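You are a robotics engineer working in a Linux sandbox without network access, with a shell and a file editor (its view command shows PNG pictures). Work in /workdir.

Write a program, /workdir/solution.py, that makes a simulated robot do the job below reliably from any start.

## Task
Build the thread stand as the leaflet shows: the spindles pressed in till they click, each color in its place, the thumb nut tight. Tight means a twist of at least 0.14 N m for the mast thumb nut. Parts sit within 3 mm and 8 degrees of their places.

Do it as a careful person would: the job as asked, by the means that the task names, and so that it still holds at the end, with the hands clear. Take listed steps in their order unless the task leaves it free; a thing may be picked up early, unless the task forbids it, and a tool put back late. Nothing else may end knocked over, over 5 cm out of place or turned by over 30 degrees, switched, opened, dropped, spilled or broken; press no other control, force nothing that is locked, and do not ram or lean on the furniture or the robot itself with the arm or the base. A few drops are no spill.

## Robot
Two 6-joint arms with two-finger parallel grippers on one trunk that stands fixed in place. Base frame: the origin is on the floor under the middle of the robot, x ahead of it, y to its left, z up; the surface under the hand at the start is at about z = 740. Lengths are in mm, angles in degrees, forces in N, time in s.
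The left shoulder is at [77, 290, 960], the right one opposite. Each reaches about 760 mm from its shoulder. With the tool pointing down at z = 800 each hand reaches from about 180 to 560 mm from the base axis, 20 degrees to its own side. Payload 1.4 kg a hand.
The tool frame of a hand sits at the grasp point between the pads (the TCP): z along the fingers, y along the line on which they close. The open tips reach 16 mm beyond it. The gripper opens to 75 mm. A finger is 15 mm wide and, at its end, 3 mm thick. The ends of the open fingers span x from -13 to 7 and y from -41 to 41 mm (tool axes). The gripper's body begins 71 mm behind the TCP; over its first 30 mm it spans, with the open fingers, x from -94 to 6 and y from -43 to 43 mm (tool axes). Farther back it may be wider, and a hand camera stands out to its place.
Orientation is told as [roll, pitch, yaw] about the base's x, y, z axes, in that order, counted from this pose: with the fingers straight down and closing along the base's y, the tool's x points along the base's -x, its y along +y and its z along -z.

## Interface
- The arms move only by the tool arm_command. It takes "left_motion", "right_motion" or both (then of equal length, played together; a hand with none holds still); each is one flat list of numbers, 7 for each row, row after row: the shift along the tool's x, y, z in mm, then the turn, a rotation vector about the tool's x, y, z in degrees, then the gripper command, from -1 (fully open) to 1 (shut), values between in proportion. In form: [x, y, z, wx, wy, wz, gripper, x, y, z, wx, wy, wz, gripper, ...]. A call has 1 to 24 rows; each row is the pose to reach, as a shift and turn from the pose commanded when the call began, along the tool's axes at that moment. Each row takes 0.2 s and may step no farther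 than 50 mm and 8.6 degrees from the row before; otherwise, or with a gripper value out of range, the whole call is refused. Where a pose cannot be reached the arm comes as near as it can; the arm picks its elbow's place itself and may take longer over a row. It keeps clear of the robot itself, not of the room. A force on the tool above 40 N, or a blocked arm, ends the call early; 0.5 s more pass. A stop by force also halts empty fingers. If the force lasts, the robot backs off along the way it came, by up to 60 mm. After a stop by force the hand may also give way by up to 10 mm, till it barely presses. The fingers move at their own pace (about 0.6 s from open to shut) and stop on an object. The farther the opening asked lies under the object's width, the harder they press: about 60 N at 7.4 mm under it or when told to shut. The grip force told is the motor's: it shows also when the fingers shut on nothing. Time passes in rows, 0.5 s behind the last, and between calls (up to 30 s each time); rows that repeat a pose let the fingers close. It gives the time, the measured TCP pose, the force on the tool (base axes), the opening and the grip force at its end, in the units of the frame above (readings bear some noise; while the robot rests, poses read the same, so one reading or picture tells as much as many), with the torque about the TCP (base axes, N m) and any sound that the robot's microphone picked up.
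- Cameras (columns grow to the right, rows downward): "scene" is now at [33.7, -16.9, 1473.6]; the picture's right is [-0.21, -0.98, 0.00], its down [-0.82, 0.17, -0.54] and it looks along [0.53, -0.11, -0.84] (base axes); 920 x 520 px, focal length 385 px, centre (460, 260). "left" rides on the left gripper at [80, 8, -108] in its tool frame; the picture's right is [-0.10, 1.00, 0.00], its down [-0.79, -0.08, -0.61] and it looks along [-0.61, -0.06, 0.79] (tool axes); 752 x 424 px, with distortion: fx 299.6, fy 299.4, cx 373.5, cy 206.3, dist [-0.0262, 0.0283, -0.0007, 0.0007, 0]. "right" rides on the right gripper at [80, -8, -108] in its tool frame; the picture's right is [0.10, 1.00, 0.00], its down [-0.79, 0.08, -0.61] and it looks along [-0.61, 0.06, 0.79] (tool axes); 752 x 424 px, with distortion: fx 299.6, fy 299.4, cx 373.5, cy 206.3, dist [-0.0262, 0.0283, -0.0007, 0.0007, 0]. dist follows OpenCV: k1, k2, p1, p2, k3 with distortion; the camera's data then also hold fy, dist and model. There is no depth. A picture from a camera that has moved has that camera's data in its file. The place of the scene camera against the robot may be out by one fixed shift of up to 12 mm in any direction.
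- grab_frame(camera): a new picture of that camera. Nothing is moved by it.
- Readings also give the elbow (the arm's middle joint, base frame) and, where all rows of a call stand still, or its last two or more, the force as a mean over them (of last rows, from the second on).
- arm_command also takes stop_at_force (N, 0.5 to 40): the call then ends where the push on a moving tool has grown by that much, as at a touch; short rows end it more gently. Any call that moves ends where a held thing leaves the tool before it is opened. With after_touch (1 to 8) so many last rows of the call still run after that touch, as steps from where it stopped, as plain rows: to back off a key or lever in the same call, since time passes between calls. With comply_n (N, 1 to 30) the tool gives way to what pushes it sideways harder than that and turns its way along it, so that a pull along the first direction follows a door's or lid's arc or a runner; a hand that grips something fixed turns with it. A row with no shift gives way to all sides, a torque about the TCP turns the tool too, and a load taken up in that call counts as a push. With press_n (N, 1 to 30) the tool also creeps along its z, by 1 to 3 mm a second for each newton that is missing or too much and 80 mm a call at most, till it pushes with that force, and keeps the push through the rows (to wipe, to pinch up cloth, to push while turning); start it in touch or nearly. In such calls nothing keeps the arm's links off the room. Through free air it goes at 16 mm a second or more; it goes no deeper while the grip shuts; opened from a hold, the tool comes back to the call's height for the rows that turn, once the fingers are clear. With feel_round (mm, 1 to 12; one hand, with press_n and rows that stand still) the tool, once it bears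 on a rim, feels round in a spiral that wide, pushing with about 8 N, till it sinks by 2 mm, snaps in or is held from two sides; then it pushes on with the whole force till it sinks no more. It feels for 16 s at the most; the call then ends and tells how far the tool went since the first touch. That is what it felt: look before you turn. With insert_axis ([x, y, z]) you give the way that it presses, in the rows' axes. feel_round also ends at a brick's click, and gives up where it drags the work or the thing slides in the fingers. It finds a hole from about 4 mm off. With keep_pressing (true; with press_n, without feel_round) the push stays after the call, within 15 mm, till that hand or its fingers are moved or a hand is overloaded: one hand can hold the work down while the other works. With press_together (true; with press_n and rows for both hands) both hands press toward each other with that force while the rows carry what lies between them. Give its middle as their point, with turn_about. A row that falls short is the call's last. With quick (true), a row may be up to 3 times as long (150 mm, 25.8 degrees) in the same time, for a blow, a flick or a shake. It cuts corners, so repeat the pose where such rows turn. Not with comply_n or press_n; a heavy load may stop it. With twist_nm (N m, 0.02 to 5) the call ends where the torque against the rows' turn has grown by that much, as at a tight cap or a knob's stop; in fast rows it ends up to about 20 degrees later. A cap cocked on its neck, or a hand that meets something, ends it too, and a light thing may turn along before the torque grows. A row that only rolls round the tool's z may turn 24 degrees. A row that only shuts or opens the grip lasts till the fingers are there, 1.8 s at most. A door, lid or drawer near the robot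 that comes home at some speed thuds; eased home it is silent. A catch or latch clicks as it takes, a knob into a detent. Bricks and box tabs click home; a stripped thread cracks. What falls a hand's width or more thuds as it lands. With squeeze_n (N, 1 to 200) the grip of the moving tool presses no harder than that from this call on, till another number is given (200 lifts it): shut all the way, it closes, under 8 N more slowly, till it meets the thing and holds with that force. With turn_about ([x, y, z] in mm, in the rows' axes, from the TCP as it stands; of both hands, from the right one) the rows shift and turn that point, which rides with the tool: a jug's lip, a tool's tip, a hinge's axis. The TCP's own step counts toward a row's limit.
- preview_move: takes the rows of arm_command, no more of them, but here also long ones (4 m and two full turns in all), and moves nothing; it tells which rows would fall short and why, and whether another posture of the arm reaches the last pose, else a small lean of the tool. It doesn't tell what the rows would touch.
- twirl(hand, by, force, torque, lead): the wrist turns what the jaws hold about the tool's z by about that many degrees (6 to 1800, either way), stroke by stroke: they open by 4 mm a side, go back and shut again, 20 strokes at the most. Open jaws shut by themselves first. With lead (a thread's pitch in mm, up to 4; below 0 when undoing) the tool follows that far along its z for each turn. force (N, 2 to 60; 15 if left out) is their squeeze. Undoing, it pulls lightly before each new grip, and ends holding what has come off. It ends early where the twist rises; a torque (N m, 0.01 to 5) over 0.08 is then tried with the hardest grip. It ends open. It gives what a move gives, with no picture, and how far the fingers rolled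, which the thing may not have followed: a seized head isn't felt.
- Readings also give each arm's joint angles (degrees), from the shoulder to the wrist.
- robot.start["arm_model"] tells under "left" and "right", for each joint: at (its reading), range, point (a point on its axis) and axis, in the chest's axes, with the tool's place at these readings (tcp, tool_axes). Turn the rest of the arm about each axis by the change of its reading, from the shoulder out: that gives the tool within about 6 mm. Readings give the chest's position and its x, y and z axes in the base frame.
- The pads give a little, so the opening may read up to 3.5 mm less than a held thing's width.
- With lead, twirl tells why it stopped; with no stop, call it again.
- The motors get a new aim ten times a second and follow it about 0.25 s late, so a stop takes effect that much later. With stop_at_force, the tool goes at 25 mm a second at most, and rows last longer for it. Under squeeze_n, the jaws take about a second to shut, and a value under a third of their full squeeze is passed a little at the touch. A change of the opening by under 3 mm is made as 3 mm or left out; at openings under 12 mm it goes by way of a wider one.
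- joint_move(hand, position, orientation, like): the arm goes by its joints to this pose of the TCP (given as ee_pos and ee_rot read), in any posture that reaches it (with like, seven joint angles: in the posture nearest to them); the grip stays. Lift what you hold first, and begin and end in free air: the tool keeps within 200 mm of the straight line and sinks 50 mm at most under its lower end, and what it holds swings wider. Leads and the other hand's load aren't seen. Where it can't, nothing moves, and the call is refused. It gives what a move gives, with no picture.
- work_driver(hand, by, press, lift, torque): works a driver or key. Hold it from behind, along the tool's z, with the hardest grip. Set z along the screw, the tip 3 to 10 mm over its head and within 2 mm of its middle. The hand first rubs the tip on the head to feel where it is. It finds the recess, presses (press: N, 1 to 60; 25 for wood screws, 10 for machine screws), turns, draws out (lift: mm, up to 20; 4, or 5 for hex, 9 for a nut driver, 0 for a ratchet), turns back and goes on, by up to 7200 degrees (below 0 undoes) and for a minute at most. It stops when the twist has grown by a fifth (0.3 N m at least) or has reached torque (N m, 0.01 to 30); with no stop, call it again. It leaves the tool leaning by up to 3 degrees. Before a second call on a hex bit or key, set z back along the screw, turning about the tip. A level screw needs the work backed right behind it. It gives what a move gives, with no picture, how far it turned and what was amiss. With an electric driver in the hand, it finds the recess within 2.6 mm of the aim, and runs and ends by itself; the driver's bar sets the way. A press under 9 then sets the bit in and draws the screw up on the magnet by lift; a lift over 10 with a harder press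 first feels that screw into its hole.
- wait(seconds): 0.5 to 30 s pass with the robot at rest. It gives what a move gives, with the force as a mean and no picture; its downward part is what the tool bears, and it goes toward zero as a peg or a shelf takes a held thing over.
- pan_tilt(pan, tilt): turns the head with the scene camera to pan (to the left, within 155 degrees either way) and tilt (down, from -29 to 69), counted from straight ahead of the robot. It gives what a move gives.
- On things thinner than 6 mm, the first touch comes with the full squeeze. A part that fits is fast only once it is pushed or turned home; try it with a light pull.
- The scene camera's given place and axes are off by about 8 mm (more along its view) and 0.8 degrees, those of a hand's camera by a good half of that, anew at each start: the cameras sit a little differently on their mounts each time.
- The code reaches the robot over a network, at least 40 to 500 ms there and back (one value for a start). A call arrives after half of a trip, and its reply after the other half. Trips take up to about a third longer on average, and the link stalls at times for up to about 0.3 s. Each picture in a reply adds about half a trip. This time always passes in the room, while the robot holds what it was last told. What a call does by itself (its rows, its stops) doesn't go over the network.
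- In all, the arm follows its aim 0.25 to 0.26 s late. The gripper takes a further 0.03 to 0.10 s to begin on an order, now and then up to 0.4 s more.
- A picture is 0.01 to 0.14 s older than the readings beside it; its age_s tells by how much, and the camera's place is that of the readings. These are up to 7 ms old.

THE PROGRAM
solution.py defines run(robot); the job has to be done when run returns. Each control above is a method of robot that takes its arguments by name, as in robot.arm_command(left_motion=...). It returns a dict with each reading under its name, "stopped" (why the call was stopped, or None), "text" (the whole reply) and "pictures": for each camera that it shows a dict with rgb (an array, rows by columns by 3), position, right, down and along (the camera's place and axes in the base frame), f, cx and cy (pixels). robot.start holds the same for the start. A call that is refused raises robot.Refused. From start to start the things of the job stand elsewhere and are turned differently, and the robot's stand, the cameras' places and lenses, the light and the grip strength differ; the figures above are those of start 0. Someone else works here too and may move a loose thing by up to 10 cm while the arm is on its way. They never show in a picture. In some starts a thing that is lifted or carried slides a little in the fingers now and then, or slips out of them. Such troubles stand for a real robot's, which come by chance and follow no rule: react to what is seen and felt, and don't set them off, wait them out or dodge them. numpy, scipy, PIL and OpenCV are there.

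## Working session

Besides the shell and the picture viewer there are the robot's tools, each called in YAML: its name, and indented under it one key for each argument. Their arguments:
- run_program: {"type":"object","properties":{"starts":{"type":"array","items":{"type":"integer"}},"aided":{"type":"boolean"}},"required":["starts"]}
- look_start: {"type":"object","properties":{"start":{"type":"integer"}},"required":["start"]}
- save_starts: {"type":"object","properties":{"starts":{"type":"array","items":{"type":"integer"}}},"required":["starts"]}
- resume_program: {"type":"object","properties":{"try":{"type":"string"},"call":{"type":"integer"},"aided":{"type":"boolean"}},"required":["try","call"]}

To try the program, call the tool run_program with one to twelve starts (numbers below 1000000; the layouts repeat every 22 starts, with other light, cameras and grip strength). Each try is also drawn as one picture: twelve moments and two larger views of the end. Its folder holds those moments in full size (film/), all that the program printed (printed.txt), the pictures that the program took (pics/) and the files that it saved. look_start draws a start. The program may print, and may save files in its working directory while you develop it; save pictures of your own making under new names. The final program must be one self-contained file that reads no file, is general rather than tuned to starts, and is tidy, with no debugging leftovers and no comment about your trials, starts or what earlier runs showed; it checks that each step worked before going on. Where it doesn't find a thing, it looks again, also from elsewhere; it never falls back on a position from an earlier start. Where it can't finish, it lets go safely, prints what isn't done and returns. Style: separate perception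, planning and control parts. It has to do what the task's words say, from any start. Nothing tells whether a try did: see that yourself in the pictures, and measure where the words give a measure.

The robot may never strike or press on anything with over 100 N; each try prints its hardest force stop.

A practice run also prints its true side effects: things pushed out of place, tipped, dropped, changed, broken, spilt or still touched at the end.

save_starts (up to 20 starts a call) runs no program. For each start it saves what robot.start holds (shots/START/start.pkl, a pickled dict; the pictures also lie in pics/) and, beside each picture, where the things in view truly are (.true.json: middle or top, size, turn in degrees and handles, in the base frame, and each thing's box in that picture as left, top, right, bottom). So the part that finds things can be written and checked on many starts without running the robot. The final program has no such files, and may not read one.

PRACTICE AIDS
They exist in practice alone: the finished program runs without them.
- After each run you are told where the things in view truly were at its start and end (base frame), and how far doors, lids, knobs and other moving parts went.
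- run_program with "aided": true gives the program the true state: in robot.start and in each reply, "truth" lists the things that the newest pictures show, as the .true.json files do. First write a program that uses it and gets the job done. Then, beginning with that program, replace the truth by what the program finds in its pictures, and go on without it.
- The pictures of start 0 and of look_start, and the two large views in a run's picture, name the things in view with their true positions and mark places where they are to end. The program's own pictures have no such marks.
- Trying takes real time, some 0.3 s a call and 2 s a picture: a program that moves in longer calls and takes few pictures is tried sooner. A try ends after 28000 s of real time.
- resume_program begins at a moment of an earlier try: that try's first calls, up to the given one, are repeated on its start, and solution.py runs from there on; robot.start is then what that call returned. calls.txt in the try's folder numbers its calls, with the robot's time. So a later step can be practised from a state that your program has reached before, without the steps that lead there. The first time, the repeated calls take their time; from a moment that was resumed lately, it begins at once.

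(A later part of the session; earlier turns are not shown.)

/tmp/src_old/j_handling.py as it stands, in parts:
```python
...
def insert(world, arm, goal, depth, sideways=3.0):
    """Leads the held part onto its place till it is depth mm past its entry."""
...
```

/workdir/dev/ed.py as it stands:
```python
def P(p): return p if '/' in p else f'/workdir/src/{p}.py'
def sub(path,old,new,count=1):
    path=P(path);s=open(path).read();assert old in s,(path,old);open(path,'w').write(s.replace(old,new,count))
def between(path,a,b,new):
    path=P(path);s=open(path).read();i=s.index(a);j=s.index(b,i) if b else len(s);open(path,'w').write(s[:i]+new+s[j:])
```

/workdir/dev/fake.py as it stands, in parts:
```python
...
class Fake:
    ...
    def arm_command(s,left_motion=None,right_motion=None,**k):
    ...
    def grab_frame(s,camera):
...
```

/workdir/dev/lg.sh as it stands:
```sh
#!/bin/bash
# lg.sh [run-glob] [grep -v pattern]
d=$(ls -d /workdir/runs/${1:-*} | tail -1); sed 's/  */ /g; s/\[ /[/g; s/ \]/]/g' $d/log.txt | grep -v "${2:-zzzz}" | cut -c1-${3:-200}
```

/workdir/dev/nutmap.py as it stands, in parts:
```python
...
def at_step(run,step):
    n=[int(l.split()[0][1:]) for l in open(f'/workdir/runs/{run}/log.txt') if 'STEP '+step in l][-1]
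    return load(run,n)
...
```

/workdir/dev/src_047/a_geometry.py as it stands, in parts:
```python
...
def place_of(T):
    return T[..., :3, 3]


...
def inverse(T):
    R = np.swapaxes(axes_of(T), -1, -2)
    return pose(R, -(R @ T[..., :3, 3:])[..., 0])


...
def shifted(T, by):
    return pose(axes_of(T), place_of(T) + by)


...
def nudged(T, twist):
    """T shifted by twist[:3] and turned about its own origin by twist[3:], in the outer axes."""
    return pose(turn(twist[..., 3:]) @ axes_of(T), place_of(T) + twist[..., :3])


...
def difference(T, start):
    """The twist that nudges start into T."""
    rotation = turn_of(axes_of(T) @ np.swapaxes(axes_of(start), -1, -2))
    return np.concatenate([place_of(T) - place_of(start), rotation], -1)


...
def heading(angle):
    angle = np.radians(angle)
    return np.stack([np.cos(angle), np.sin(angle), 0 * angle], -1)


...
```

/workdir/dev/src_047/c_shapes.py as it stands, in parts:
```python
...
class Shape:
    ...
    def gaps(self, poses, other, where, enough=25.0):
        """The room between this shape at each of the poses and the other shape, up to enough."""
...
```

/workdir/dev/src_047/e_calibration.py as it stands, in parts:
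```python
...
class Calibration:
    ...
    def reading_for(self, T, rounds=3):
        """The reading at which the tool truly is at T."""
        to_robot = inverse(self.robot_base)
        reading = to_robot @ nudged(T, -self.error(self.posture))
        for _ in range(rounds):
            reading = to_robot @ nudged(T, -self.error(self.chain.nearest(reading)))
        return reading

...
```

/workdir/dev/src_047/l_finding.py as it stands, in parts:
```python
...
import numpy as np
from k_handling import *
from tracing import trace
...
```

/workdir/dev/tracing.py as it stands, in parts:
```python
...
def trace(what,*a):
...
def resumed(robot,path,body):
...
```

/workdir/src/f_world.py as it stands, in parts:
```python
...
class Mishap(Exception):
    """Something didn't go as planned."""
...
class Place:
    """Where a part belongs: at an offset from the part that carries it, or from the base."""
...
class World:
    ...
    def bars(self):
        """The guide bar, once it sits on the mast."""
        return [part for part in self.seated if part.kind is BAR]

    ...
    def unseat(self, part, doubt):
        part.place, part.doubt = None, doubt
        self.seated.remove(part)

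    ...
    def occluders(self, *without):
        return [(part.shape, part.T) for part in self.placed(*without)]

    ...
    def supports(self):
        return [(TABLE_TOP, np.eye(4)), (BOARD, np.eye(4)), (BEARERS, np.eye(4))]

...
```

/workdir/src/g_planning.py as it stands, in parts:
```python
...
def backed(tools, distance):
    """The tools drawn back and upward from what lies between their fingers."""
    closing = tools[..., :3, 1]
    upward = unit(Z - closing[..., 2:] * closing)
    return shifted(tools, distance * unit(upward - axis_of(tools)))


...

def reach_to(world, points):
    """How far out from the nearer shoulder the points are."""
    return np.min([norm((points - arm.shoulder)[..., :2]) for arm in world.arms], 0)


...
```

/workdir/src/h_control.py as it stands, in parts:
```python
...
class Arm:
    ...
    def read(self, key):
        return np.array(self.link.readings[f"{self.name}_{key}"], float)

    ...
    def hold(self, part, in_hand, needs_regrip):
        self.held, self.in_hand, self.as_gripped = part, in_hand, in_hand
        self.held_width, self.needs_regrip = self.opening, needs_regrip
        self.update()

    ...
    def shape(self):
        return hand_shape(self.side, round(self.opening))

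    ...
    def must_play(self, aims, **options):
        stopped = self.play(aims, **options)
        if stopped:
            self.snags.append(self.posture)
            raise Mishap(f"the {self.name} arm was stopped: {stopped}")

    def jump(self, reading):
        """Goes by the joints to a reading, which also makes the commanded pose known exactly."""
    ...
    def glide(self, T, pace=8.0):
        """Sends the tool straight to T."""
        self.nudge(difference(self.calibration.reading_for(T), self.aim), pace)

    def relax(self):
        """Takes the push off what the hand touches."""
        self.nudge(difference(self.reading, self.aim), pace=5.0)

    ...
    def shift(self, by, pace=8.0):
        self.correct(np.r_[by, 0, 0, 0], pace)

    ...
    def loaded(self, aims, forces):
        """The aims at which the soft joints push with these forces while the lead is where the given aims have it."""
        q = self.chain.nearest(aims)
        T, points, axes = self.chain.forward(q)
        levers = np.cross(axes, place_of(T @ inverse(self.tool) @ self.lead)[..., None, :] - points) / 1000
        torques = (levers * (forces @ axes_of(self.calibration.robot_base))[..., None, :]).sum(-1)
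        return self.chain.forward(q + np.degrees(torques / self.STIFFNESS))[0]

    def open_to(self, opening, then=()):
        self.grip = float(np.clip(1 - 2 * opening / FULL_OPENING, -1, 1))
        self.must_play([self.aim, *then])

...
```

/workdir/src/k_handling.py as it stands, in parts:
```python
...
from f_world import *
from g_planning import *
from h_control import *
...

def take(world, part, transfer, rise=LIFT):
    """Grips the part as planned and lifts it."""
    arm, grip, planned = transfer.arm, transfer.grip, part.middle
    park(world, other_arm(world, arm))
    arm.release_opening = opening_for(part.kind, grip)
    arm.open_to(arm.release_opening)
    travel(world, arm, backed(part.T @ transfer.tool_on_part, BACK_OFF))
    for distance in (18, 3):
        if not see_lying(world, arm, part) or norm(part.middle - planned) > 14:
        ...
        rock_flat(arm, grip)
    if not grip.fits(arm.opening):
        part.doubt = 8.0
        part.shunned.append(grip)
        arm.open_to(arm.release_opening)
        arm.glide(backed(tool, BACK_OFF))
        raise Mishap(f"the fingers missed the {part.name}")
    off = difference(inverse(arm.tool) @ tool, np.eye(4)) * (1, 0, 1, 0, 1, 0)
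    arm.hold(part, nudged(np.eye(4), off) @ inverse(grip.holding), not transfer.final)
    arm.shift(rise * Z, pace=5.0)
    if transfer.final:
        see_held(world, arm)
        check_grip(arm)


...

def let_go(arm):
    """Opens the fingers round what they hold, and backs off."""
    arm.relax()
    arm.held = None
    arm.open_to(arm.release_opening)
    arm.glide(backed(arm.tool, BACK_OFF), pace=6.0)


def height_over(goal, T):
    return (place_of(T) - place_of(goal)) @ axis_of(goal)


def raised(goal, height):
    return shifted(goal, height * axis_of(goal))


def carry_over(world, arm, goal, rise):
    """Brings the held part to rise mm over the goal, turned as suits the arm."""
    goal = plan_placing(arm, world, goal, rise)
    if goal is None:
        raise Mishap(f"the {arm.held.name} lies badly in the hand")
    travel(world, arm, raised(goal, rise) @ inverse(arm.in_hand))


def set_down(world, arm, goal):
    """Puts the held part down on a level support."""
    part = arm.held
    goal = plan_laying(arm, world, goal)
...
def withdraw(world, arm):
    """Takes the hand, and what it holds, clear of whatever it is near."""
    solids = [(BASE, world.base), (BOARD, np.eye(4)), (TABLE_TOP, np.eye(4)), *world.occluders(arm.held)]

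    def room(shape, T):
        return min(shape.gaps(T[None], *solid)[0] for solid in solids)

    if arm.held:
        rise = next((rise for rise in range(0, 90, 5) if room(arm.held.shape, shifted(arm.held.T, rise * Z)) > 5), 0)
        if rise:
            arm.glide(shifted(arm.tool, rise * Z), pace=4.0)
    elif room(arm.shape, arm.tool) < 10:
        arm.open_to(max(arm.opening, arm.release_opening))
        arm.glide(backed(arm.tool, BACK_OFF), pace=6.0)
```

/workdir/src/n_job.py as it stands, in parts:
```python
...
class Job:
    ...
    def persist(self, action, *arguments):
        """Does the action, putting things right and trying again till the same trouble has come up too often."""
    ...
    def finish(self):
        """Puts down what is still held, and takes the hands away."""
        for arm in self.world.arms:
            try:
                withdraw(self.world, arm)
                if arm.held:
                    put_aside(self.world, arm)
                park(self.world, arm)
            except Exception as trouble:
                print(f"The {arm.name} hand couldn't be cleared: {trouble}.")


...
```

resume_program:
  try: "047_start4"
  call: 572
  aided: true

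```text
start 4: the program ran to its end; ended at 1981 s after 165 calls; force stops 1, the hardest at 44 N; side effects: wj foot tipped; wj guide is still touched; picture: runs/048_start4/film.png
truly, at the start (base frame, mm): cone holder middle [413.0, 189.0, 761.0], turned 109.0 degrees; red thread cone middle [377.0, -208.0, 769.0], turned 121.0 degrees; cone holder middle [566.0, 208.0, 765.0], turned -52.0 degrees; yellow thread cone middle [491.0, -327.0, 780.0], turned -2.0 degrees; cone holder middle [523.0, 39.0, 765.0], turned 88.0 degrees; blue thread cone middle [378.0, -430.0, 759.0], turned -80.0 degrees; square mast middle [638.0, 64.0, 765.0], turned 44.0 degrees; guide bar middle [627.0, -320.0, 763.0], turned -90.0 degrees; spindle middle [473.0, 132.0, 797.0], turned -90.0 degrees; spindle middle [473.0, 90.0, 797.0], turned -90.0 degrees; spindle middle [473.0, 48.0, 797.0], turned -90.0 degrees; mast thumb nut middle [419.0, -296.0, 753.0], turned 167.0 degrees; thread stand base middle [504.0, -120.0, 771.0], turned -90.0 degrees; jar sealer middle [365.0, 680.0, 970.0], turned 0.0 degrees; thread stand parts board middle [558.0, -120.0, 753.0], turned -90.0 degrees; jar sealer pump middle [435.0, 700.0, 996.0], slid to -0.0 (shut 0.0, open 40.0)
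truly, at the end (base frame, mm): red thread cone middle [337.0, -189.0, 769.0], turned 133.0 degrees; cone holder middle [496.0, 175.0, 765.0], turned -45.0 degrees; yellow thread cone middle [491.0, -327.0, 780.0], turned -2.0 degrees; blue thread cone middle [378.0, -430.0, 759.0], turned -80.0 degrees; square mast middle [271.0, 104.0, 830.0], turned 116.0 degrees; guide bar middle [199.0, 188.0, 821.0], turned -103.0 degrees; wound bobbin middle [546.0, -365.0, 757.0], turned -66.0 degrees; spindle middle [473.0, 133.0, 797.0], turned -90.0 degrees; spindle middle [473.0, 91.0, 797.0], turned -90.0 degrees; spindle middle [473.0, 49.0, 797.0], turned -103.0 degrees; mast thumb nut middle [621.0, -112.0, 758.0], turned 98.0 degrees; thread stand base middle [312.0, 16.0, 796.0], turned -154.0 degrees; thread stand parts board middle [558.0, -120.0, 753.0], turned -90.0 degrees
truly, parts that move: jar sealer pump slides from 0 (shut) to 40 (open) mm: -0 at the start, -0 to -0 on the way, -0 at the end; jar sealer head slides from 0 (shut) to 36 (open) mm: 0.2 at the start, 0.2 to 0.2 on the way, 0.2 at the end
Trouble: the thumb nut doesn't show anywhere.
Trouble: the left arm was stopped: stopped in row 5 (left hand): the force on the tool passed its limit at 44 N (the readings are from after the stop); the commanded pose is now the measured one.
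Trouble: the left arm was stopped: stopped in row 15 (left hand): the arm was blocked (hand on something outside); the commanded pose is now the measured one.
Trouble: the guide bar slipped out of the left hand.
Trouble: the base doesn't show.
Trouble: the base doesn't show.
Trouble: the base doesn't show.
Trouble: the base doesn't show.
Trouble: the base doesn't show.
Trouble: the base doesn't show.
Trouble: the base doesn't show.
Traceback (most recent call last):
  File "/workdir/dev/tracing.py", line 107, in resumed
    try: body(job,job.world)
         ~~~~^^^^^^^^^^^^^^^
  File "solution.py", line 5, in body
    job.persist(job.install,nut,Place(at(0,0,BAR_THICKNESS+THREAD_START),w.bars[0]));job.finish();print('done')
    ~~~~~~~~~~~^^^^^^^^^^^^^^^^^^^^^^^^^^^^^^^^^^^^^^^^^^^^^^^^^^^^^^^^^^^^^^^^^^^^^
  File "/workdir/src/n_job.py", line 72, in persist
    return action(*arguments)
  File "/workdir/src/n_job.py", line 185, in install
    self.fetch(part, place)
    ~~~~~~~~~~^^^^^^^^^^^^^
  File "/workdir/src/n_job.py", line 132, in fetch
    self.make_room(part)
    ~~~~~~~~~~~~~~^^^^^^
  File "/workdir/src/n_job.py", line 153, in make_room
    return self.reach_under(bar, part)
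           ~~~~~~~~~~~~~~~~^^^^^^^^^^^
  File "/workdir/src/n_job.py", line 173, in reach_under
    self.persist(self.clear_away, bar)
    ~~~~~~~~~~~~^^^^^^^^^^^^^^^^^^^^^^
  File "/workdir/src/n_job.py", line 78, in persist
    raise DeadEnd(troubles[-1])
n_job.DeadEnd: the base doesn't show
```

```bash
cd /workdir; dev/lg.sh "048_start4" "anchor\|conclude\|lookout\|recognise" 190 | awk -F'[# ]' '$2>625 && $2<700'; sed -n 636,665p runs/048_start4/calls.txt | cut -c1-150
```

```text
#627 look 17 r sup 0.78/241 0.71/323 0.74/48 0.35/9 ign 0 tw [-0.6 0.3 -0.1 0.1 -0. 0.]
#629 look 18 r sup 0.67/95 0.72/175 ign 2 tw [0.4 -0. -0.3 -0. -0. -0.]
#631 look 19 l sup 0.78/264 0.65/262 0.65/81 0.36/9 ign 0 tw [-1. -0.3 -0.3 -0.1 0. -0.1]
#633 look 20 l sup 0.77/231 0.73/191 0.46/21 ign 1 tw [-0.1 0.2 0.5 -0.1 -0.1 0.]
#635 look 21 r sup 0.76/122 ign 3 tw [0.5 -0.5 0.3 -0. -0. -0.]
#637 look 22 r sup 0.68/82 0.72/159 ign 2 tw [-0.2 0.1 -0.2 0. 0. -0.]
#639 look 23 r sup 0.70/92 ign 3 tw [0. -0. 0.4 -0. -0.1 0.1]
#642 look 24 r sup 0.73/100 ign 3 tw [-0.1 0.2 -0.3 -0. 0.1 0.]
#642 MISHAP the thumb nut doesn't show anywhere @ search_for < make_sure_of < bring_within_reach < fetch < install
#645 base 0.7903376447678765 [0.51 0.8 0. -0. -0. -0.23]
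#646 base 0.7916062396731705 [0.51 0.79 0. -0. -0. -0.24]
#647 base 0.7906363582646445 [0.51 0.8 0. -0. -0. -0.24]
#650 look 25 r sup 0.74/248 0.62/134 0.64/110 0.65/157 ign 0 tw [0.1 0.3 -0.9 -0.1 -0. -0.1]
#650 PLAN thumb nut [117. 8. 8.] None
#653 base 0.7915031938920484 [0.74 0.78 0. 0. -0. -0.13]
#653 moved? guide bar
#653 moved? thumb nut
#655 look 26 r sup 0.70/119 0.16/2 0.67/76 ign 1 tw [-0.2 -0.2 0. -0. -0. 0.1]
#657 look 27 r sup 0.66/56 0.71/65 ign 1 tw [0.2 -0.6 0.7 -0.1 -0.1 -0.]
#659 look 28 r sup 0.71/151 0.63/150 0.78/120 ign 0 tw [0.2 -0.3 -0. -0. -0. 0.]
#659 PLAN guide bar [8. 1. 204.] left final=False cost 2.8 az-21 tilt56 lean-10 hold az-20 tilt56 lean-10 to [-209. 502. -2.]
#667 look 29 l sup 0.63/63 ign 2 tw [0.1 0.4 -0.8 0.1 0. 0.]
#667 fit guide bar [29] 0.71/245 [-1.5 0.4 0.2 0.1 -0.7 -0.2] err[-1.6 0.9 0.6] tilt 1.3/0 base [0.2 0. 0.]
#669 look 30 l sup 0.71/61 ign 2 tw [-0.1 -0.3 0. -0. 0. -0.]
#669 fit guide bar [30] 0.61/212 [0.8 -0.7 0.1 -0.1 1.6 0.5] err[-0.8 0.3 0.7] tilt 0.4/0 base [0.2 0. 0.]
#673 closed guide bar w 3.1 g 50.9 off [0.3 -0.6 -0.5 -0.2 0.1 -0.]
#677 ! arm_command stops so far: 1, the hardest at 44 N stopped in row 5 (left hand): the force on the tool passed its limit at 44 N (the readings are from after the stop); the commanded pos
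#678 ! arm_command stops so far: 1, the hardest at 44 N
#679 ! joint_move stops so far: 1, the hardest at 44 N
#679 MISHAP the left arm was stopped: stopped in row 5 (left hand): the force on the tool passed its limit at 44 N (the readings are from after the stop); the commanded pose is now the measu
#680 base 0.3661061205739556 [-104.58 84.42 -11. 0. 0. -23.37]
#681 ! arm_command stops so far: 2, the hardest at 44 N stopped in row 15 (left hand): the arm was blocked (hand on something outside); the commanded pose is now the measured one
#682 ! arm_command stops so far: 2, the hardest at 44 N
#683 ! joint_move stops so far: 2, the hardest at 44 N
#683 MISHAP the left arm was stopped: stopped in row 15 (left hand): the arm was blocked (hand on something outside); the commanded pose is now the measured one @ must_play < follow < travel
#684 base 0.5014827654250954 [-152.15 92.32 -11. 0. 0. 132.88]
#685 ! arm_command stops so far: 2, the hardest at 44 N
#686 ! arm_command stops so far: 2, the hardest at 44 N stopped in row 7 (left hand): the held thing left the tool; the commanded pose is now the measured one
#687 ! arm_command stops so far: 2, the hardest at 44 N
#688 ! joint_move stops so far: 2, the hardest at 44 N
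#688 MISHAP the guide bar slipped out of the left hand @ check_hold < play < must_play < follow < travel < set_down < put_aside < recover
#689 ! arm_command stops so far: 2, the hardest at 44 N
#690 ! arm_command stops so far: 2, the hardest at 44 N
#691 base 0.23792529022464395 [-165.57 97.61 -11. 0. 0. 125.49]
#692 base 0.23613536887542774 [-165.27 97.6 -11. 0. 0. 125.47]
#693 ! arm_command stops so far: 2, the hardest at 44 N
#694 ! arm_command stops so far: 2, the hardest at 44 N
#695 look 31 l sup 0.46/171 0.04/394 0.15/54 ign 3 tw [-0.7 -0.3 0.8 -0.3 -0.5 -0.5]
#695 MISHAP the base doesn't show @ take_stock < move_aside < clear_away
#696 ! arm_command stops so far: 2, the hardest at 44 N
#697 ! arm_command stops so far: 2, the hardest at 44 N
#698 base 0.23759194512039336 [-165.44 97.76 -11. 0. 0. 125.1]
#699 base 0.2357013607702538 [-165.51 97.84 -11. 0. 0. 125.39]
636 1703.6 s arm_command
637 1703.9 s grab_frame
638 1709.2 s arm_command
639 1709.5 s grab_frame
640 1716.0 s arm_command
641 1720.5 s arm_command
642 1720.8 s grab_frame
643 1727.3 s arm_command
644 1732.2 s arm_command
645 1732.5 s grab_frame
646 1733.2 s grab_frame
647 1734.5 s grab_frame
648 1740.2 s arm_command
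649 1742.0 s arm_command
650 1742.3 s grab_frame
651 1746.5 s arm_command
652 1751.3 s arm_command
653 1751.7 s grab_frame
654 1758.3 s arm_command
655 1758.7 s grab_frame
656 1765.3 s arm_command
657 1765.7 s grab_frame
658 1773.3 s arm_command
659 1773.6 s grab_frame
660 1788.7 s arm_command
661 1792.1 s arm_command
662 1795.5 s arm_command
663 1796.7 s arm_command
664 1800.2 s arm_command
665 1803.7 s arm_command
```

View /workdir/runs/048_start4/film.png

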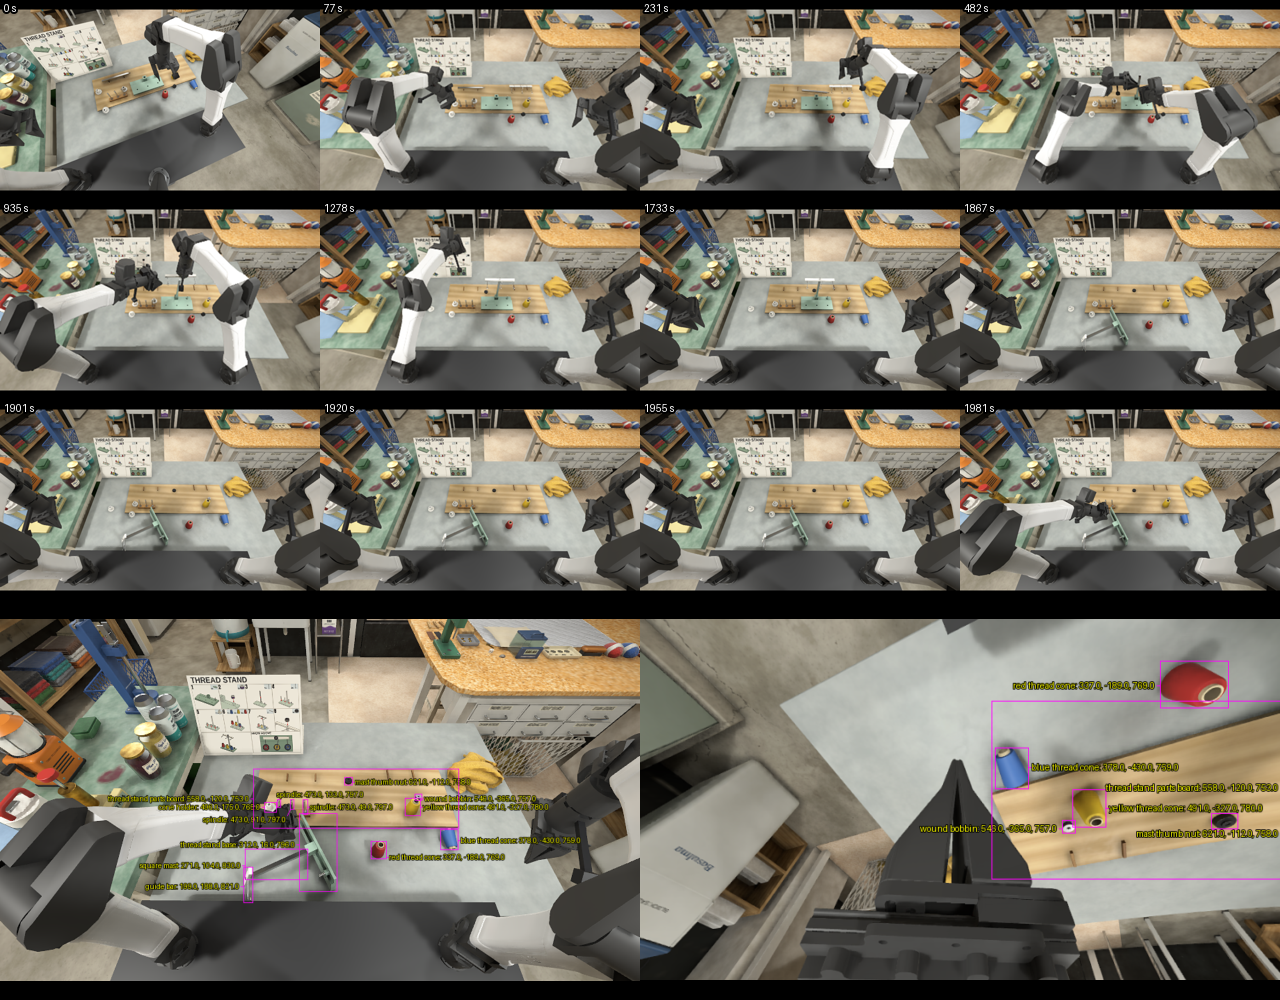

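```bash
cd /workdir && sed -n 670,678p runs/048_start4/calls.txt; cat > solution.py <<'E'
import numpy as np
def show(r,tag):
    print(tag,r.get('left_ee_pos'),r.get('left_ee_rot'),r.get('left_ft_force'),[(t['name'],t['centre'],t['tilt']) for t in r.get('truth',[]) if t['name'] in('guide bar','square mast','thread stand base')])
def run(robot):
    show(robot.start,'start')
    show(robot.grab_frame(camera='left'),'left')
    show(robot.grab_frame(camera='scene'),'scene')
E
```

```text
670 1813.3 s arm_command
671 1815.0 s arm_command
672 1816.4 s arm_command
673 1817.8 s arm_command
674 1820.8 s arm_command
675 1826.4 s arm_command
676 1829.5 s arm_command
677 1831.2 s arm_command
678 1832.8 s arm_command
```

resume_program:
  try: "048_start4"
  call: 674
  aided: true

```text
start 4: the program ran to its end; ended at 1822 s after 2 calls; force stops 0; side effects: wj guide is still touched; picture: runs/049_start4/film.png
truly, at the start (base frame, mm): cone holder middle [413.0, 189.0, 761.0], turned 109.0 degrees; red thread cone middle [377.0, -208.0, 769.0], turned 121.0 degrees; cone holder middle [566.0, 208.0, 765.0], turned -52.0 degrees; yellow thread cone middle [491.0, -327.0, 780.0], turned -2.0 degrees; cone holder middle [523.0, 39.0, 765.0], turned 88.0 degrees; blue thread cone middle [378.0, -430.0, 759.0], turned -80.0 degrees; square mast middle [638.0, 64.0, 765.0], turned 44.0 degrees; guide bar middle [627.0, -320.0, 763.0], turned -90.0 degrees; spindle middle [473.0, 132.0, 797.0], turned -90.0 degrees; spindle middle [473.0, 90.0, 797.0], turned -90.0 degrees; spindle middle [473.0, 48.0, 797.0], turned -90.0 degrees; mast thumb nut middle [419.0, -296.0, 753.0], turned 167.0 degrees; thread stand base middle [504.0, -120.0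, 771.0], turned -90.0 degrees; jar sealer middle [365.0, 680.0, 970.0], turned 0.0 degrees; thread stand parts board middle [558.0, -120.0, 753.0], turned -90.0 degrees; jar sealer pump middle [435.0, 700.0, 996.0], slid to -0.0 (shut 0.0, open 40.0)
truly, at the end (base frame, mm): cone holder middle [413.0, 189.0, 761.0], turned 109.0 degrees; red thread cone middle [377.0, -208.0, 769.0], turned 121.0 degrees; cone holder middle [496.0, 175.0, 765.0], turned -45.0 degrees; yellow thread cone middle [491.0, -327.0, 780.0], turned -2.0 degrees; blue thread cone middle [378.0, -430.0, 759.0], turned -80.0 degrees; square mast middle [540.0, -118.0, 867.0], turned 1.0 degrees; guide bar middle [507.0, -117.0, 958.0], turned -88.0 degrees; wound bobbin middle [546.0, -365.0, 757.0], turned -66.0 degrees; spindle middle [473.0, 132.0, 797.0], turned -90.0 degrees; spindle middle [473.0, 90.0, 797.0], turned -90.0 degrees; spindle middle [473.0, 48.0, 797.0], turned -90.0 degrees; mast thumb nut middle [621.0, -112.0, 758.0], turned 98.0 degrees; thread stand base middle [504.0, -120.0, 771.0], turned -90.0 degrees; thread stand parts board middle [558.0, -120.0, 753.0], turned -90.0 degrees
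truly, parts that move: jar sealer pump slides from 0 (shut) to 40 (open) mm: -0 at the start, -0 to -0 on the way, -0 at the end; jar sealer head slides from 0 (shut) to 36 (open) mm: 0.2 at the start, 0.2 to 0.2 on the way, 0.2 at the end
start [503.1, -134.8, 981.7] [-16.7, -54.7, -0.6] [0.6, -0.1, -3.9] [('square mast', [540.0, -118.0, 867.0], 2), ('guide bar', [507.0, -117.0, 958.0], 3), ('thread stand base', [504.0, -120.0, 771.0], 0)]
left None None None [('square mast', [540.0, -118.0, 867.0], 2), ('guide bar', [507.0, -117.0, 958.0], 3), ('thread stand base', [504.0, -120.0, 771.0], 0)]
scene None None None [('square mast', [540.0, -118.0, 867.0], 2), ('guide bar', [507.0, -117.0, 958.0], 3), ('thread stand base', [504.0, -120.0, 771.0], 0)]
```

```bash
cd /workdir && ls runs/049_start4/pics; cat > solution.py <<'E'
import numpy as np
def show(r,tag):
    print(tag,r.get('left_ee_pos'),r.get('left_ee_rot'),r.get('left_ft_force'),r.get('left_grip_width'),[(t['name'][-4:],t['centre'],t['tilt']) for t in r.get('truth',[]) if t['name'] in('guide bar','square mast','thread stand base')])
def run(robot):
    from scipy.spatial.transform import Rotation
    r=robot.start;show(r,'start')
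    R=Rotation.from_euler('xyz',r['left_ee_rot'],degrees=True).as_matrix()@np.diag([-1,1,-1])
    for i in range(10):
        r=robot.arm_command(left_motion=[*(R.T@[0,0,5.]),0,0,0,1]);show(r,i)
E
```

```text
742_left.json
742_left.png
743_scene.json
743_scene.png
```

resume_program:
  try: "048_start4"
  call: 673
  aided: true

```text
start 4: the program ran to its end; ended at 1829 s after 10 calls; force stops 0; side effects: wj guide is still touched; wj mast does not stay where it was left; picture: runs/050_start4/film.png
truly, at the start (base frame, mm): cone holder middle [413.0, 189.0, 761.0], turned 109.0 degrees; red thread cone middle [377.0, -208.0, 769.0], turned 121.0 degrees; cone holder middle [566.0, 208.0, 765.0], turned -52.0 degrees; yellow thread cone middle [491.0, -327.0, 780.0], turned -2.0 degrees; cone holder middle [523.0, 39.0, 765.0], turned 88.0 degrees; blue thread cone middle [378.0, -430.0, 759.0], turned -80.0 degrees; square mast middle [638.0, 64.0, 765.0], turned 44.0 degrees; guide bar middle [627.0, -320.0, 763.0], turned -90.0 degrees; spindle middle [473.0, 132.0, 797.0], turned -90.0 degrees; spindle middle [473.0, 90.0, 797.0], turned -90.0 degrees; spindle middle [473.0, 48.0, 797.0], turned -90.0 degrees; mast thumb nut middle [419.0, -296.0, 753.0], turned 167.0 degrees; thread stand base middle [504.0, -120.0, 771.0], turned -90.0 degrees; jar sealer middle [365.0, 680.0, 970.0], turned 0.0 degrees; thread stand parts board middle [558.0, -120.0, 753.0], turned -90.0 degrees; jar sealer pump middle [435.0, 700.0, 996.0], slid to -0.0 (shut 0.0, open 40.0)
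truly, at the end (base frame, mm): cone holder middle [413.0, 189.0, 761.0], turned 109.0 degrees; red thread cone middle [377.0, -208.0, 769.0], turned 121.0 degrees; cone holder middle [496.0, 175.0, 765.0], turned -45.0 degrees; yellow thread cone middle [491.0, -327.0, 780.0], turned -2.0 degrees; blue thread cone middle [378.0, -430.0, 759.0], turned -80.0 degrees; square mast middle [538.0, -117.0, 871.0], turned 2.0 degrees; guide bar middle [503.0, -116.0, 963.0], turned -88.0 degrees; wound bobbin middle [546.0, -365.0, 757.0], turned -66.0 degrees; spindle middle [473.0, 132.0, 797.0], turned -90.0 degrees; spindle middle [473.0, 90.0, 797.0], turned -90.0 degrees; spindle middle [473.0, 48.0, 797.0], turned -90.0 degrees; mast thumb nut middle [621.0, -112.0, 758.0], turned 98.0 degrees; thread stand base middle [504.0, -119.0, 773.0], turned -89.0 degrees; thread stand parts board middle [558.0, -120.0, 753.0], turned -90.0 degrees
truly, parts that move: jar sealer pump slides from 0 (shut) to 40 (open) mm: -0 at the start, -0 to -0 on the way, -0 at the end; jar sealer head slides from 0 (shut) to 36 (open) mm: 0.2 at the start, 0.2 to 0.2 on the way, 0.2 at the end
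start [507.6, -136.9, 978.2] [-20.9, -57.4, 3.9] [0.4, -0.4, 0.4] 3.1 [('mast', [543.0, -119.0, 866.0], 1), (' bar', [513.0, -119.0, 955.0], 1), ('base', [504.0, -120.0, 771.0], 0)]
0 [506.2, -136.8, 979.0] [-20.3, -57.1, 3.3] [-0.7, -0.5, -1.7] 3.1 [('mast', [543.0, -118.0, 866.0], 1), (' bar', [512.0, -118.0, 955.0], 1), ('base', [504.0, -120.0, 771.0], 0)]
1 [504.4, -135.8, 979.2] [-19.4, -56.3, 2.1] [-0.8, 1.3, -0.7] 3.1 [('mast', [541.0, -118.0, 866.0], 2), (' bar', [509.0, -118.0, 956.0], 1), ('base', [504.0, -120.0, 771.0], 0)]
2 [502.8, -134.9, 980.5] [-18.7, -55.8, 1.4] [-0.7, 0.9, -5.2] 3.1 [('mast', [540.0, -118.0, 867.0], 2), (' bar', [507.0, -117.0, 957.0], 1), ('base', [504.0, -120.0, 771.0], 0)]
3 [502.7, -136.4, 979.7] [-18.0, -55.5, 0.6] [-1.7, 2.7, -3.9] 3.1 [('mast', [541.0, -118.0, 867.0], 2), (' bar', [508.0, -118.0, 957.0], 2), ('base', [504.0, -120.0, 771.0], 0)]
4 [501.6, -134.9, 982.1] [-17.3, -55.1, 0.0] [2.6, -2.1, -3.9] 3.1 [('mast', [540.0, -118.0, 868.0], 2), (' bar', [506.0, -117.0, 958.0], 2), ('base', [504.0, -120.0, 772.0], 1)]
5 [501.5, -135.2, 982.3] [-16.6, -54.8, -0.9] [1.5, -1.1, -3.8] 3.1 [('mast', [540.0, -118.0, 868.0], 2), (' bar', [506.0, -117.0, 958.0], 3), ('base', [504.0, -120.0, 772.0], 1)]
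6 [501.2, -134.7, 982.9] [-15.7, -54.3, -1.7] [-0.2, 1.2, -4.6] 3.1 [('mast', [539.0, -118.0, 868.0], 3), (' bar', [505.0, -117.0, 959.0], 3), ('base', [504.0, -120.0, 772.0], 1)]
7 [500.2, -134.8, 984.3] [-15.0, -53.8, -2.4] [-0.1, -0.3, -4.1] 3.1 [('mast', [539.0, -117.0, 869.0], 3), (' bar', [504.0, -116.0, 961.0], 4), ('base', [504.0, -120.0, 772.0], 1)]
8 [499.5, -134.1, 985.9] [-14.3, -53.3, -3.1] [0.5, 0.6, -5.5] 3.1 [('mast', [538.0, -117.0, 870.0], 3), (' bar', [503.0, -116.0, 962.0], 5), ('base', [504.0, -120.0, 773.0], 2)]
9 [499.4, -133.8, 986.8] [-13.7, -52.9, -3.6] [-1.1, 0.7, -6.0] 3.1 [('mast', [538.0, -117.0, 871.0], 3), (' bar', [503.0, -116.0, 963.0], 5), ('base', [504.0, -119.0, 773.0], 2)]
```

```bash
cd /workdir && cat > solution.py <<'E'
import sys;sys.path[:0]=['/workdir/src','/workdir/dev']
from inject import *
def show(tag,arm,T0): print(tag,difference(arm.lead,T0).round(1),arm.read('ft_force'),tracing.tru('guide bar','square mast','thread stand base'))
def body(job,w):
    bar=w.bars[0];w.unseat(bar,2.);arm=w.arms[0];arm.grip=1.;arm.jump(arm.reading)
    arm.hold(bar,inverse(arm.tool)@bar.T,False);T0=bar.T;show('start',arm,T0)
    for k in range(6):
        h=height_over(T0,arm.lead);n=17
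        tw=np.c_[np.outer(h+np.linspace(0,10,n),Z),3*np.minimum(1,np.arange(n)[::-1])[:,None]*heading(45.*np.arange(n))]
        arm.must_play(arm.loaded(arm.calibration.reading_for(nudged(T0,tw)@inverse(arm.in_hand)),1.5*Z));show(k,arm,T0)
        if height_over(T0,arm.lead)>30: break
def run(robot): tracing.resumed(robot,'/workdir/runs/048_start4/cp_642.pkl',body)
E
```

```text
(no output)
```

resume_program:
  try: "048_start4"
  call: 673
  aided: true

```text
start 4: the program ran to its end; ended at 1827 s after 3 calls; force stops 0; side effects: wj guide is still touched; picture: runs/051_start4/film.png
truly, at the start (base frame, mm): cone holder middle [413.0, 189.0, 761.0], turned 109.0 degrees; red thread cone middle [377.0, -208.0, 769.0], turned 121.0 degrees; cone holder middle [566.0, 208.0, 765.0], turned -52.0 degrees; yellow thread cone middle [491.0, -327.0, 780.0], turned -2.0 degrees; cone holder middle [523.0, 39.0, 765.0], turned 88.0 degrees; blue thread cone middle [378.0, -430.0, 759.0], turned -80.0 degrees; square mast middle [638.0, 64.0, 765.0], turned 44.0 degrees; guide bar middle [627.0, -320.0, 763.0], turned -90.0 degrees; spindle middle [473.0, 132.0, 797.0], turned -90.0 degrees; spindle middle [473.0, 90.0, 797.0], turned -90.0 degrees; spindle middle [473.0, 48.0, 797.0], turned -90.0 degrees; mast thumb nut middle [419.0, -296.0, 753.0], turned 167.0 degrees; thread stand base middle [504.0, -120.0, 771.0], turned -90.0 degrees; jar sealer middle [365.0, 680.0, 970.0], turned 0.0 degrees; thread stand parts board middle [558.0, -120.0, 753.0], turned -90.0 degrees; jar sealer pump middle [435.0, 700.0, 996.0], slid to -0.0 (shut 0.0, open 40.0)
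truly, at the end (base frame, mm): cone holder middle [413.0, 189.0, 761.0], turned 109.0 degrees; red thread cone middle [377.0, -208.0, 769.0], turned 121.0 degrees; cone holder middle [496.0, 175.0, 765.0], turned -45.0 degrees; yellow thread cone middle [491.0, -327.0, 780.0], turned -2.0 degrees; blue thread cone middle [378.0, -430.0, 759.0], turned -80.0 degrees; square mast middle [543.0, -120.0, 866.0], turned 0.0 degrees; guide bar middle [514.0, -125.0, 1006.0], turned -86.0 degrees; wound bobbin middle [546.0, -365.0, 757.0], turned -66.0 degrees; spindle middle [473.0, 132.0, 797.0], turned -90.0 degrees; spindle middle [473.0, 90.0, 797.0], turned -90.0 degrees; spindle middle [473.0, 48.0, 797.0], turned -90.0 degrees; mast thumb nut middle [621.0, -112.0, 758.0], turned 98.0 degrees; thread stand base middle [504.0, -120.0, 771.0], turned -90.0 degrees; thread stand parts board middle [558.0, -120.0, 753.0], turned -90.0 degrees
truly, parts that move: jar sealer pump slides from 0 (shut) to 40 (open) mm: -0 at the start, -0 to -0 on the way, -0 at the end
start [0. 0. 0. 0. 0. 0.] [ 0.2 -1.4  0.2] mast[ 38.5   1.  115. ] y1.0 t1 bar[  8.5   1.  204. ] y-86.0 t1 base[-0.5  0.  20. ] y-90.0 t0
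0 [ 2.6 -4.7 26.5 -1.7 -1.7 -0.1] [ 1.4 -1.   0.7] mast[ 38.5   0.  115. ] y0.0 t0 bar[ 10.5  -4.  229. ] y-86.0 t3 base[-0.5  0.  20. ] y-90.0 t0
1 [ 2.1 -4.9 52.1 -1.8 -2.  -0.1] [ 1.5 -0.9 -0.5] mast[ 38.5   0.  115. ] y0.0 t0 bar[  9.5  -5.  255. ] y-86.0 t3 base[-0.5  0.  20. ] y-90.0 t0
```

```bash
cd /workdir && cat > /tmp/e4.py <<'E'
import sys;sys.path.insert(0,'/workdir/dev')
from ed import *
sub('k_handling','''def take(world, part, transfer, rise=LIFT):''','''def let_go(arm):
    """Opens the fingers round what they hold, and backs off."""
    arm.relax()
    arm.held = None
    arm.open_to(arm.release_opening)
    arm.glide(backed(arm.tool, BACK_OFF), pace=6.0)


def lift(world, arm, rise):
    """Raises the held part. Where it binds, it is rocked under a light pull; if it doesn't come clear, it is let go."""
    part, start = arm.held, arm.lead
    rocking = np.r_[3 * heading(45.0 * np.arange(16)), np.zeros((1, 3))]
    arm.shift(rise * Z, pace=5.0)
    for _ in range(6):
        height = place_of(part.T - start)[2]
        trace("note", "lifted", part.name, rise, height.round(), rise_needed(world, part))
        if not rise_needed(world, part):
            return
        poses = nudged(start, np.c_[np.outer(np.linspace(height, height + 10, len(rocking)), Z), rocking])
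        arm.relax()
        arm.must_play(arm.loaded(arm.calibration.reading_for(poses @ inverse(arm.in_hand)), 1.5 * Z))
    let_go(arm)
    part.level, part.doubt = False, 12.0
    raise Mishap(f"the {part.name} doesn't come free")


def take(world, part, transfer, rise=LIFT):''')
s=open(P('k_handling')).read();i=s.rindex('def let_go(arm):');j=s.index('def height_over');open(P('k_handling'),'w').write(s[:i]+s[j:])
sub('k_handling','''not transfer.final)
    arm.shift(rise * Z, pace=5.0)
''','''not transfer.final)
    if rise:
        lift(world, arm, rise)
''')
between('k_handling','''    solids = [(BASE, world.base), (BOARD''','''        arm.open_to(max(arm.opening''','''    if arm.held:
        arm.relax()
        lift(world, arm, rise_needed(world, arm.held))
    elif room_round(world, arm.shape, arm.tool) < 10:
''')
sub('g_planning','''def reach_to(world''','''def room_round(world, shape, T, *without):
    solids = [(BASE, world.base), *world.supports(), *world.occluders(*without)]
    return min(shape.gaps(T[None], *solid)[0] for solid in solids)


def rise_needed(world, part):
    """By how much the part has to be raised to be clear of everything; 0 also where raising it wouldn't help."""
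    rises = (rise for rise in range(0, 90, 5) if room_round(world, part.shape, shifted(part.T, rise * Z), part) > 4)
    return next(rises, 0)


def reach_to(world''')
E
python3 /tmp/e4.py; sed -n '/def gaps/,$p' src/c_shapes.py; sed -n '/def samples/,/def bounds/p' src/c_shapes.py; grep -n "def eased" -A6 src/a_geometry.py; cat > /tmp/t3.py <<'E'
import sys;sys.path.insert(0,'/workdir/dev')
from nutmap import *
job,w=at_step('041_start80','nut on')
for p in w.seated[::-1]:
    T=p.T;out=[]
    for h in range(0,int(p.kind.entry)+12,3):
        p.T=shifted(T,h*Z);out.append('%d:%.0f'%(h,room_round(w,p.shape,p.T,p)))
    print(p.name,*out[-14:]);w.parts.remove(p)
E
python3 /tmp/t3.py
```

```text
    def gaps(self, poses, other, where, enough=25.0):
        """The room between this shape at each of the poses and the other shape, up to enough."""
        relative = inverse(where) @ poses
        gaps = np.full(len(poses), enough)
        near = np.flatnonzero(other.distance(apply(relative, self.middle)) < self.radius + enough)
        for a, b, T in ((self, other, relative[near]), (other, self, inverse(relative[near]))):
            within = b.distance(apply(T, a.middle)) < a.radius + enough
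            samples = np.c_[a.samples, np.ones(len(a.samples))].T.astype(np.float32)
            x, y, z = (T[within, i].astype(np.float32) @ samples for i in range(3))
            low, high = np.float32(b.bounds[0] - enough), np.float32(b.bounds[1] + enough)
            close = (x > low[0]) & (x < high[0]) & (y > low[1]) & (y < high[1]) & (z > low[2]) & (z < high[2])
            np.minimum.at(gaps, near[within][close.nonzero()[0]], b.distance(np.c_[x[close], y[close], z[close]]))
        return gaps
    def samples(self):
        """The solids' corners, and points between them on the surface."""
        between_corners = []
        for corners in self.corners:
            for face in ConvexHull(corners).simplices:
                for a, b in zip(corners[face], corners[np.roll(face, 1)]):
                    between_corners.append(np.linspace(a, b, min(int(norm(b - a) / 9) + 2, 60)))
        points = np.concatenate(between_corners)
        return np.concatenate([*self.corners, points[np.unique((points / 11).round(), axis=0, return_index=True)[1]]])

    @cached_property
    def bounds(self):
133:def eased(length):
134-    """Shares of a way that start and end gently and never step by more than 1 / length."""
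135-    count = int(length * np.pi / 2) + 2
136-    return (1 - np.cos(np.pi * np.arange(1, count + 1) / count)) / 2
137-
138-
139-def tool_pose(p, azimuth=0.0, tilt=0.0, roll=0.0):
thumb nut 0:-2 3:-1 6:-1 9:2 12:5 15:8
guide bar 0:-1 3:-4 6:-3 9:-3 12:-3 15:-3 18:-2 21:1 24:4 27:7 30:10
blue cone 36:-17 39:-17 42:-17 45:-17 48:-14 51:-11 54:-8 57:-5 60:-2 63:-1 66:0 69:3 72:6 75:9
yellow cone 36:-17 39:-17 42:-17 45:-17 48:-14 51:-11 54:-8 57:-5 60:-2 63:-1 66:0 69:3 72:6 75:9
red cone 36:-17 39:-17 42:-17 45:-17 48:-14 51:-11 54:-8 57:-5 60:-2 63:-1 66:0 69:3 72:6 75:9
cone holder 42:-6 45:-6 48:-7 51:-7 54:-8 57:-8 60:-6 63:-3 66:-2 69:-1 72:2 75:5 78:8 81:11
cone holder 42:-6 45:-6 48:-7 51:-7 54:-8 57:-8 60:-6 63:-3 66:-2 69:-1 72:2 75:5 78:8 81:11
cone holder 42:-6 45:-6 48:-7 51:-7 54:-8 57:-8 60:-6 63:-3 66:-2 69:-1 72:2 75:5 78:8 81:11
spindle 0:-6 3:-6 6:-7 9:-4 12:-1 15:2 18:5 21:8 24:11
spindle 0:-6 3:-6 6:-7 9:-4 12:-1 15:2 18:5 21:8 24:11
spindle 0:-6 3:-6 6:-7 9:-4 12:-1 15:2 18:5 21:8 24:11
mast 0:-7 3:-7 6:-7 9:-10 12:-13 15:-13 18:-11 21:-8 24:-5 27:-2 30:1 33:4 36:7 39:10
bobbin 0:-2 3:-5 6:-2 9:-2 12:-4 15:-2 18:0 21:4 24:6 27:10
```

```bash
cd /workdir && cat > solution.py <<'E'
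import sys;sys.path[:0]=['/workdir/src','/workdir/dev']
from inject import *
def body(job,w):
    nut,=(p for p in w.parts if p.kind is NUT)
    job.persist(job.install,nut,Place(at(0,0,BAR_THICKNESS+THREAD_START),w.bars[0]));job.finish();print('done')
def run(robot): tracing.resumed(robot,'/workdir/runs/048_start4/cp_642.pkl',body)
E
```

```text
(no output)
```

resume_program:
  try: "048_start4"
  call: 642
  aided: true

```text
start 4: the program ran to its end; ended at 3079 s after 397 calls; force stops 0; side effects: none; picture: runs/052_start4/film.png
truly, at the start (base frame, mm): cone holder middle [413.0, 189.0, 761.0], turned 109.0 degrees; red thread cone middle [377.0, -208.0, 769.0], turned 121.0 degrees; cone holder middle [566.0, 208.0, 765.0], turned -52.0 degrees; yellow thread cone middle [491.0, -327.0, 780.0], turned -2.0 degrees; cone holder middle [523.0, 39.0, 765.0], turned 88.0 degrees; blue thread cone middle [378.0, -430.0, 759.0], turned -80.0 degrees; square mast middle [638.0, 64.0, 765.0], turned 44.0 degrees; guide bar middle [627.0, -320.0, 763.0], turned -90.0 degrees; spindle middle [473.0, 132.0, 797.0], turned -90.0 degrees; spindle middle [473.0, 90.0, 797.0], turned -90.0 degrees; spindle middle [473.0, 48.0, 797.0], turned -90.0 degrees; mast thumb nut middle [419.0, -296.0, 753.0], turned 167.0 degrees; thread stand base middle [504.0, -120.0, 771.0], turned -90.0 degrees; jar sealer middle [365.0, 680.0, 970.0], turned 0.0 degrees; thread stand parts board middle [558.0, -120.0, 753.0], turned -90.0 degrees; jar sealer pump middle [435.0, 700.0, 996.0], slid to -0.0 (shut 0.0, open 40.0)
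truly, at the end (base frame, mm): cone holder middle [413.0, 189.0, 761.0], turned 109.0 degrees; red thread cone middle [377.0, -208.0, 769.0], turned 121.0 degrees; cone holder middle [496.0, 175.0, 765.0], turned -45.0 degrees; yellow thread cone middle [465.0, -341.0, 780.0], turned -2.0 degrees; cone holder middle [460.0, 342.0, 754.0], turned 118.0 degrees; blue thread cone middle [378.0, -430.0, 759.0], turned -80.0 degrees; square mast middle [543.0, -120.0, 866.0], turned 0.0 degrees; guide bar middle [256.0, 413.0, 744.0], turned -123.0 degrees; wound bobbin middle [546.0, -365.0, 757.0], turned -66.0 degrees; spindle middle [473.0, 132.0, 797.0], turned -90.0 degrees; spindle middle [473.0, 90.0, 797.0], turned -90.0 degrees; spindle middle [473.0, 48.0, 797.0], turned -90.0 degrees; mast thumb nut middle [297.0, 50.0, 754.0], turned 59.0 degrees; jar sealer middle [365.0, 680.0, 970.0], turned 0.0 degrees; new plum jam jar middle [580.0, 580.0, 896.0], turned -10.0 degrees; canning lid middle [580.0, 580.0, 951.0], turned -10.0 degrees
truly, parts that move: jar sealer pump slides from 0 (shut) to 40 (open) mm: -0 at the start, -0 to -0 on the way, -0 at the end; jar sealer head slides from 0 (shut) to 36 (open) mm: 0.2 at the start, 0.2 to 0.2 on the way, 0.2 at the end
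Trouble: the fingers missed the guide bar.
Trouble: the fingers missed the guide bar.
Trouble: the fingers missed the guide bar.
Trouble: the fingers missed the guide bar.
Trouble: the fingers missed the guide bar.
Trouble: the fingers missed the guide bar.
Trouble: the fingers missed the guide bar.
Traceback (most recent call last):
  File "/workdir/dev/tracing.py", line 107, in resumed
    try: body(job,job.world)
         ~~~~^^^^^^^^^^^^^^^
  File "solution.py", line 5, in body
    job.persist(job.install,nut,Place(at(0,0,BAR_THICKNESS+THREAD_START),w.bars[0]));job.finish();print('done')
    ~~~~~~~~~~~^^^^^^^^^^^^^^^^^^^^^^^^^^^^^^^^^^^^^^^^^^^^^^^^^^^^^^^^^^^^^^^^^^^^^
  File "/workdir/src/n_job.py", line 72, in persist
    return action(*arguments)
  File "/workdir/src/n_job.py", line 185, in install
    self.fetch(part, place)
    ~~~~~~~~~~^^^^^^^^^^^^^
  File "/workdir/src/n_job.py", line 132, in fetch
    self.make_room(part)
    ~~~~~~~~~~~~~~^^^^^^
  File "/workdir/src/n_job.py", line 153, in make_room
    return self.reach_under(bar, part)
           ~~~~~~~~~~~~~~~~^^^^^^^^^^^
  File "/workdir/src/n_job.py", line 175, in reach_under
    self.fit(BAR, [place])
    ~~~~~~~~^^^^^^^^^^^^^^
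  File "/workdir/src/n_job.py", line 102, in fit
    self.persist(self.install, part, place)
    ~~~~~~~~~~~~^^^^^^^^^^^^^^^^^^^^^^^^^^^
  File "/workdir/src/n_job.py", line 78, in persist
    raise DeadEnd(troubles[-1])
n_job.DeadEnd: the fingers missed the guide bar
```

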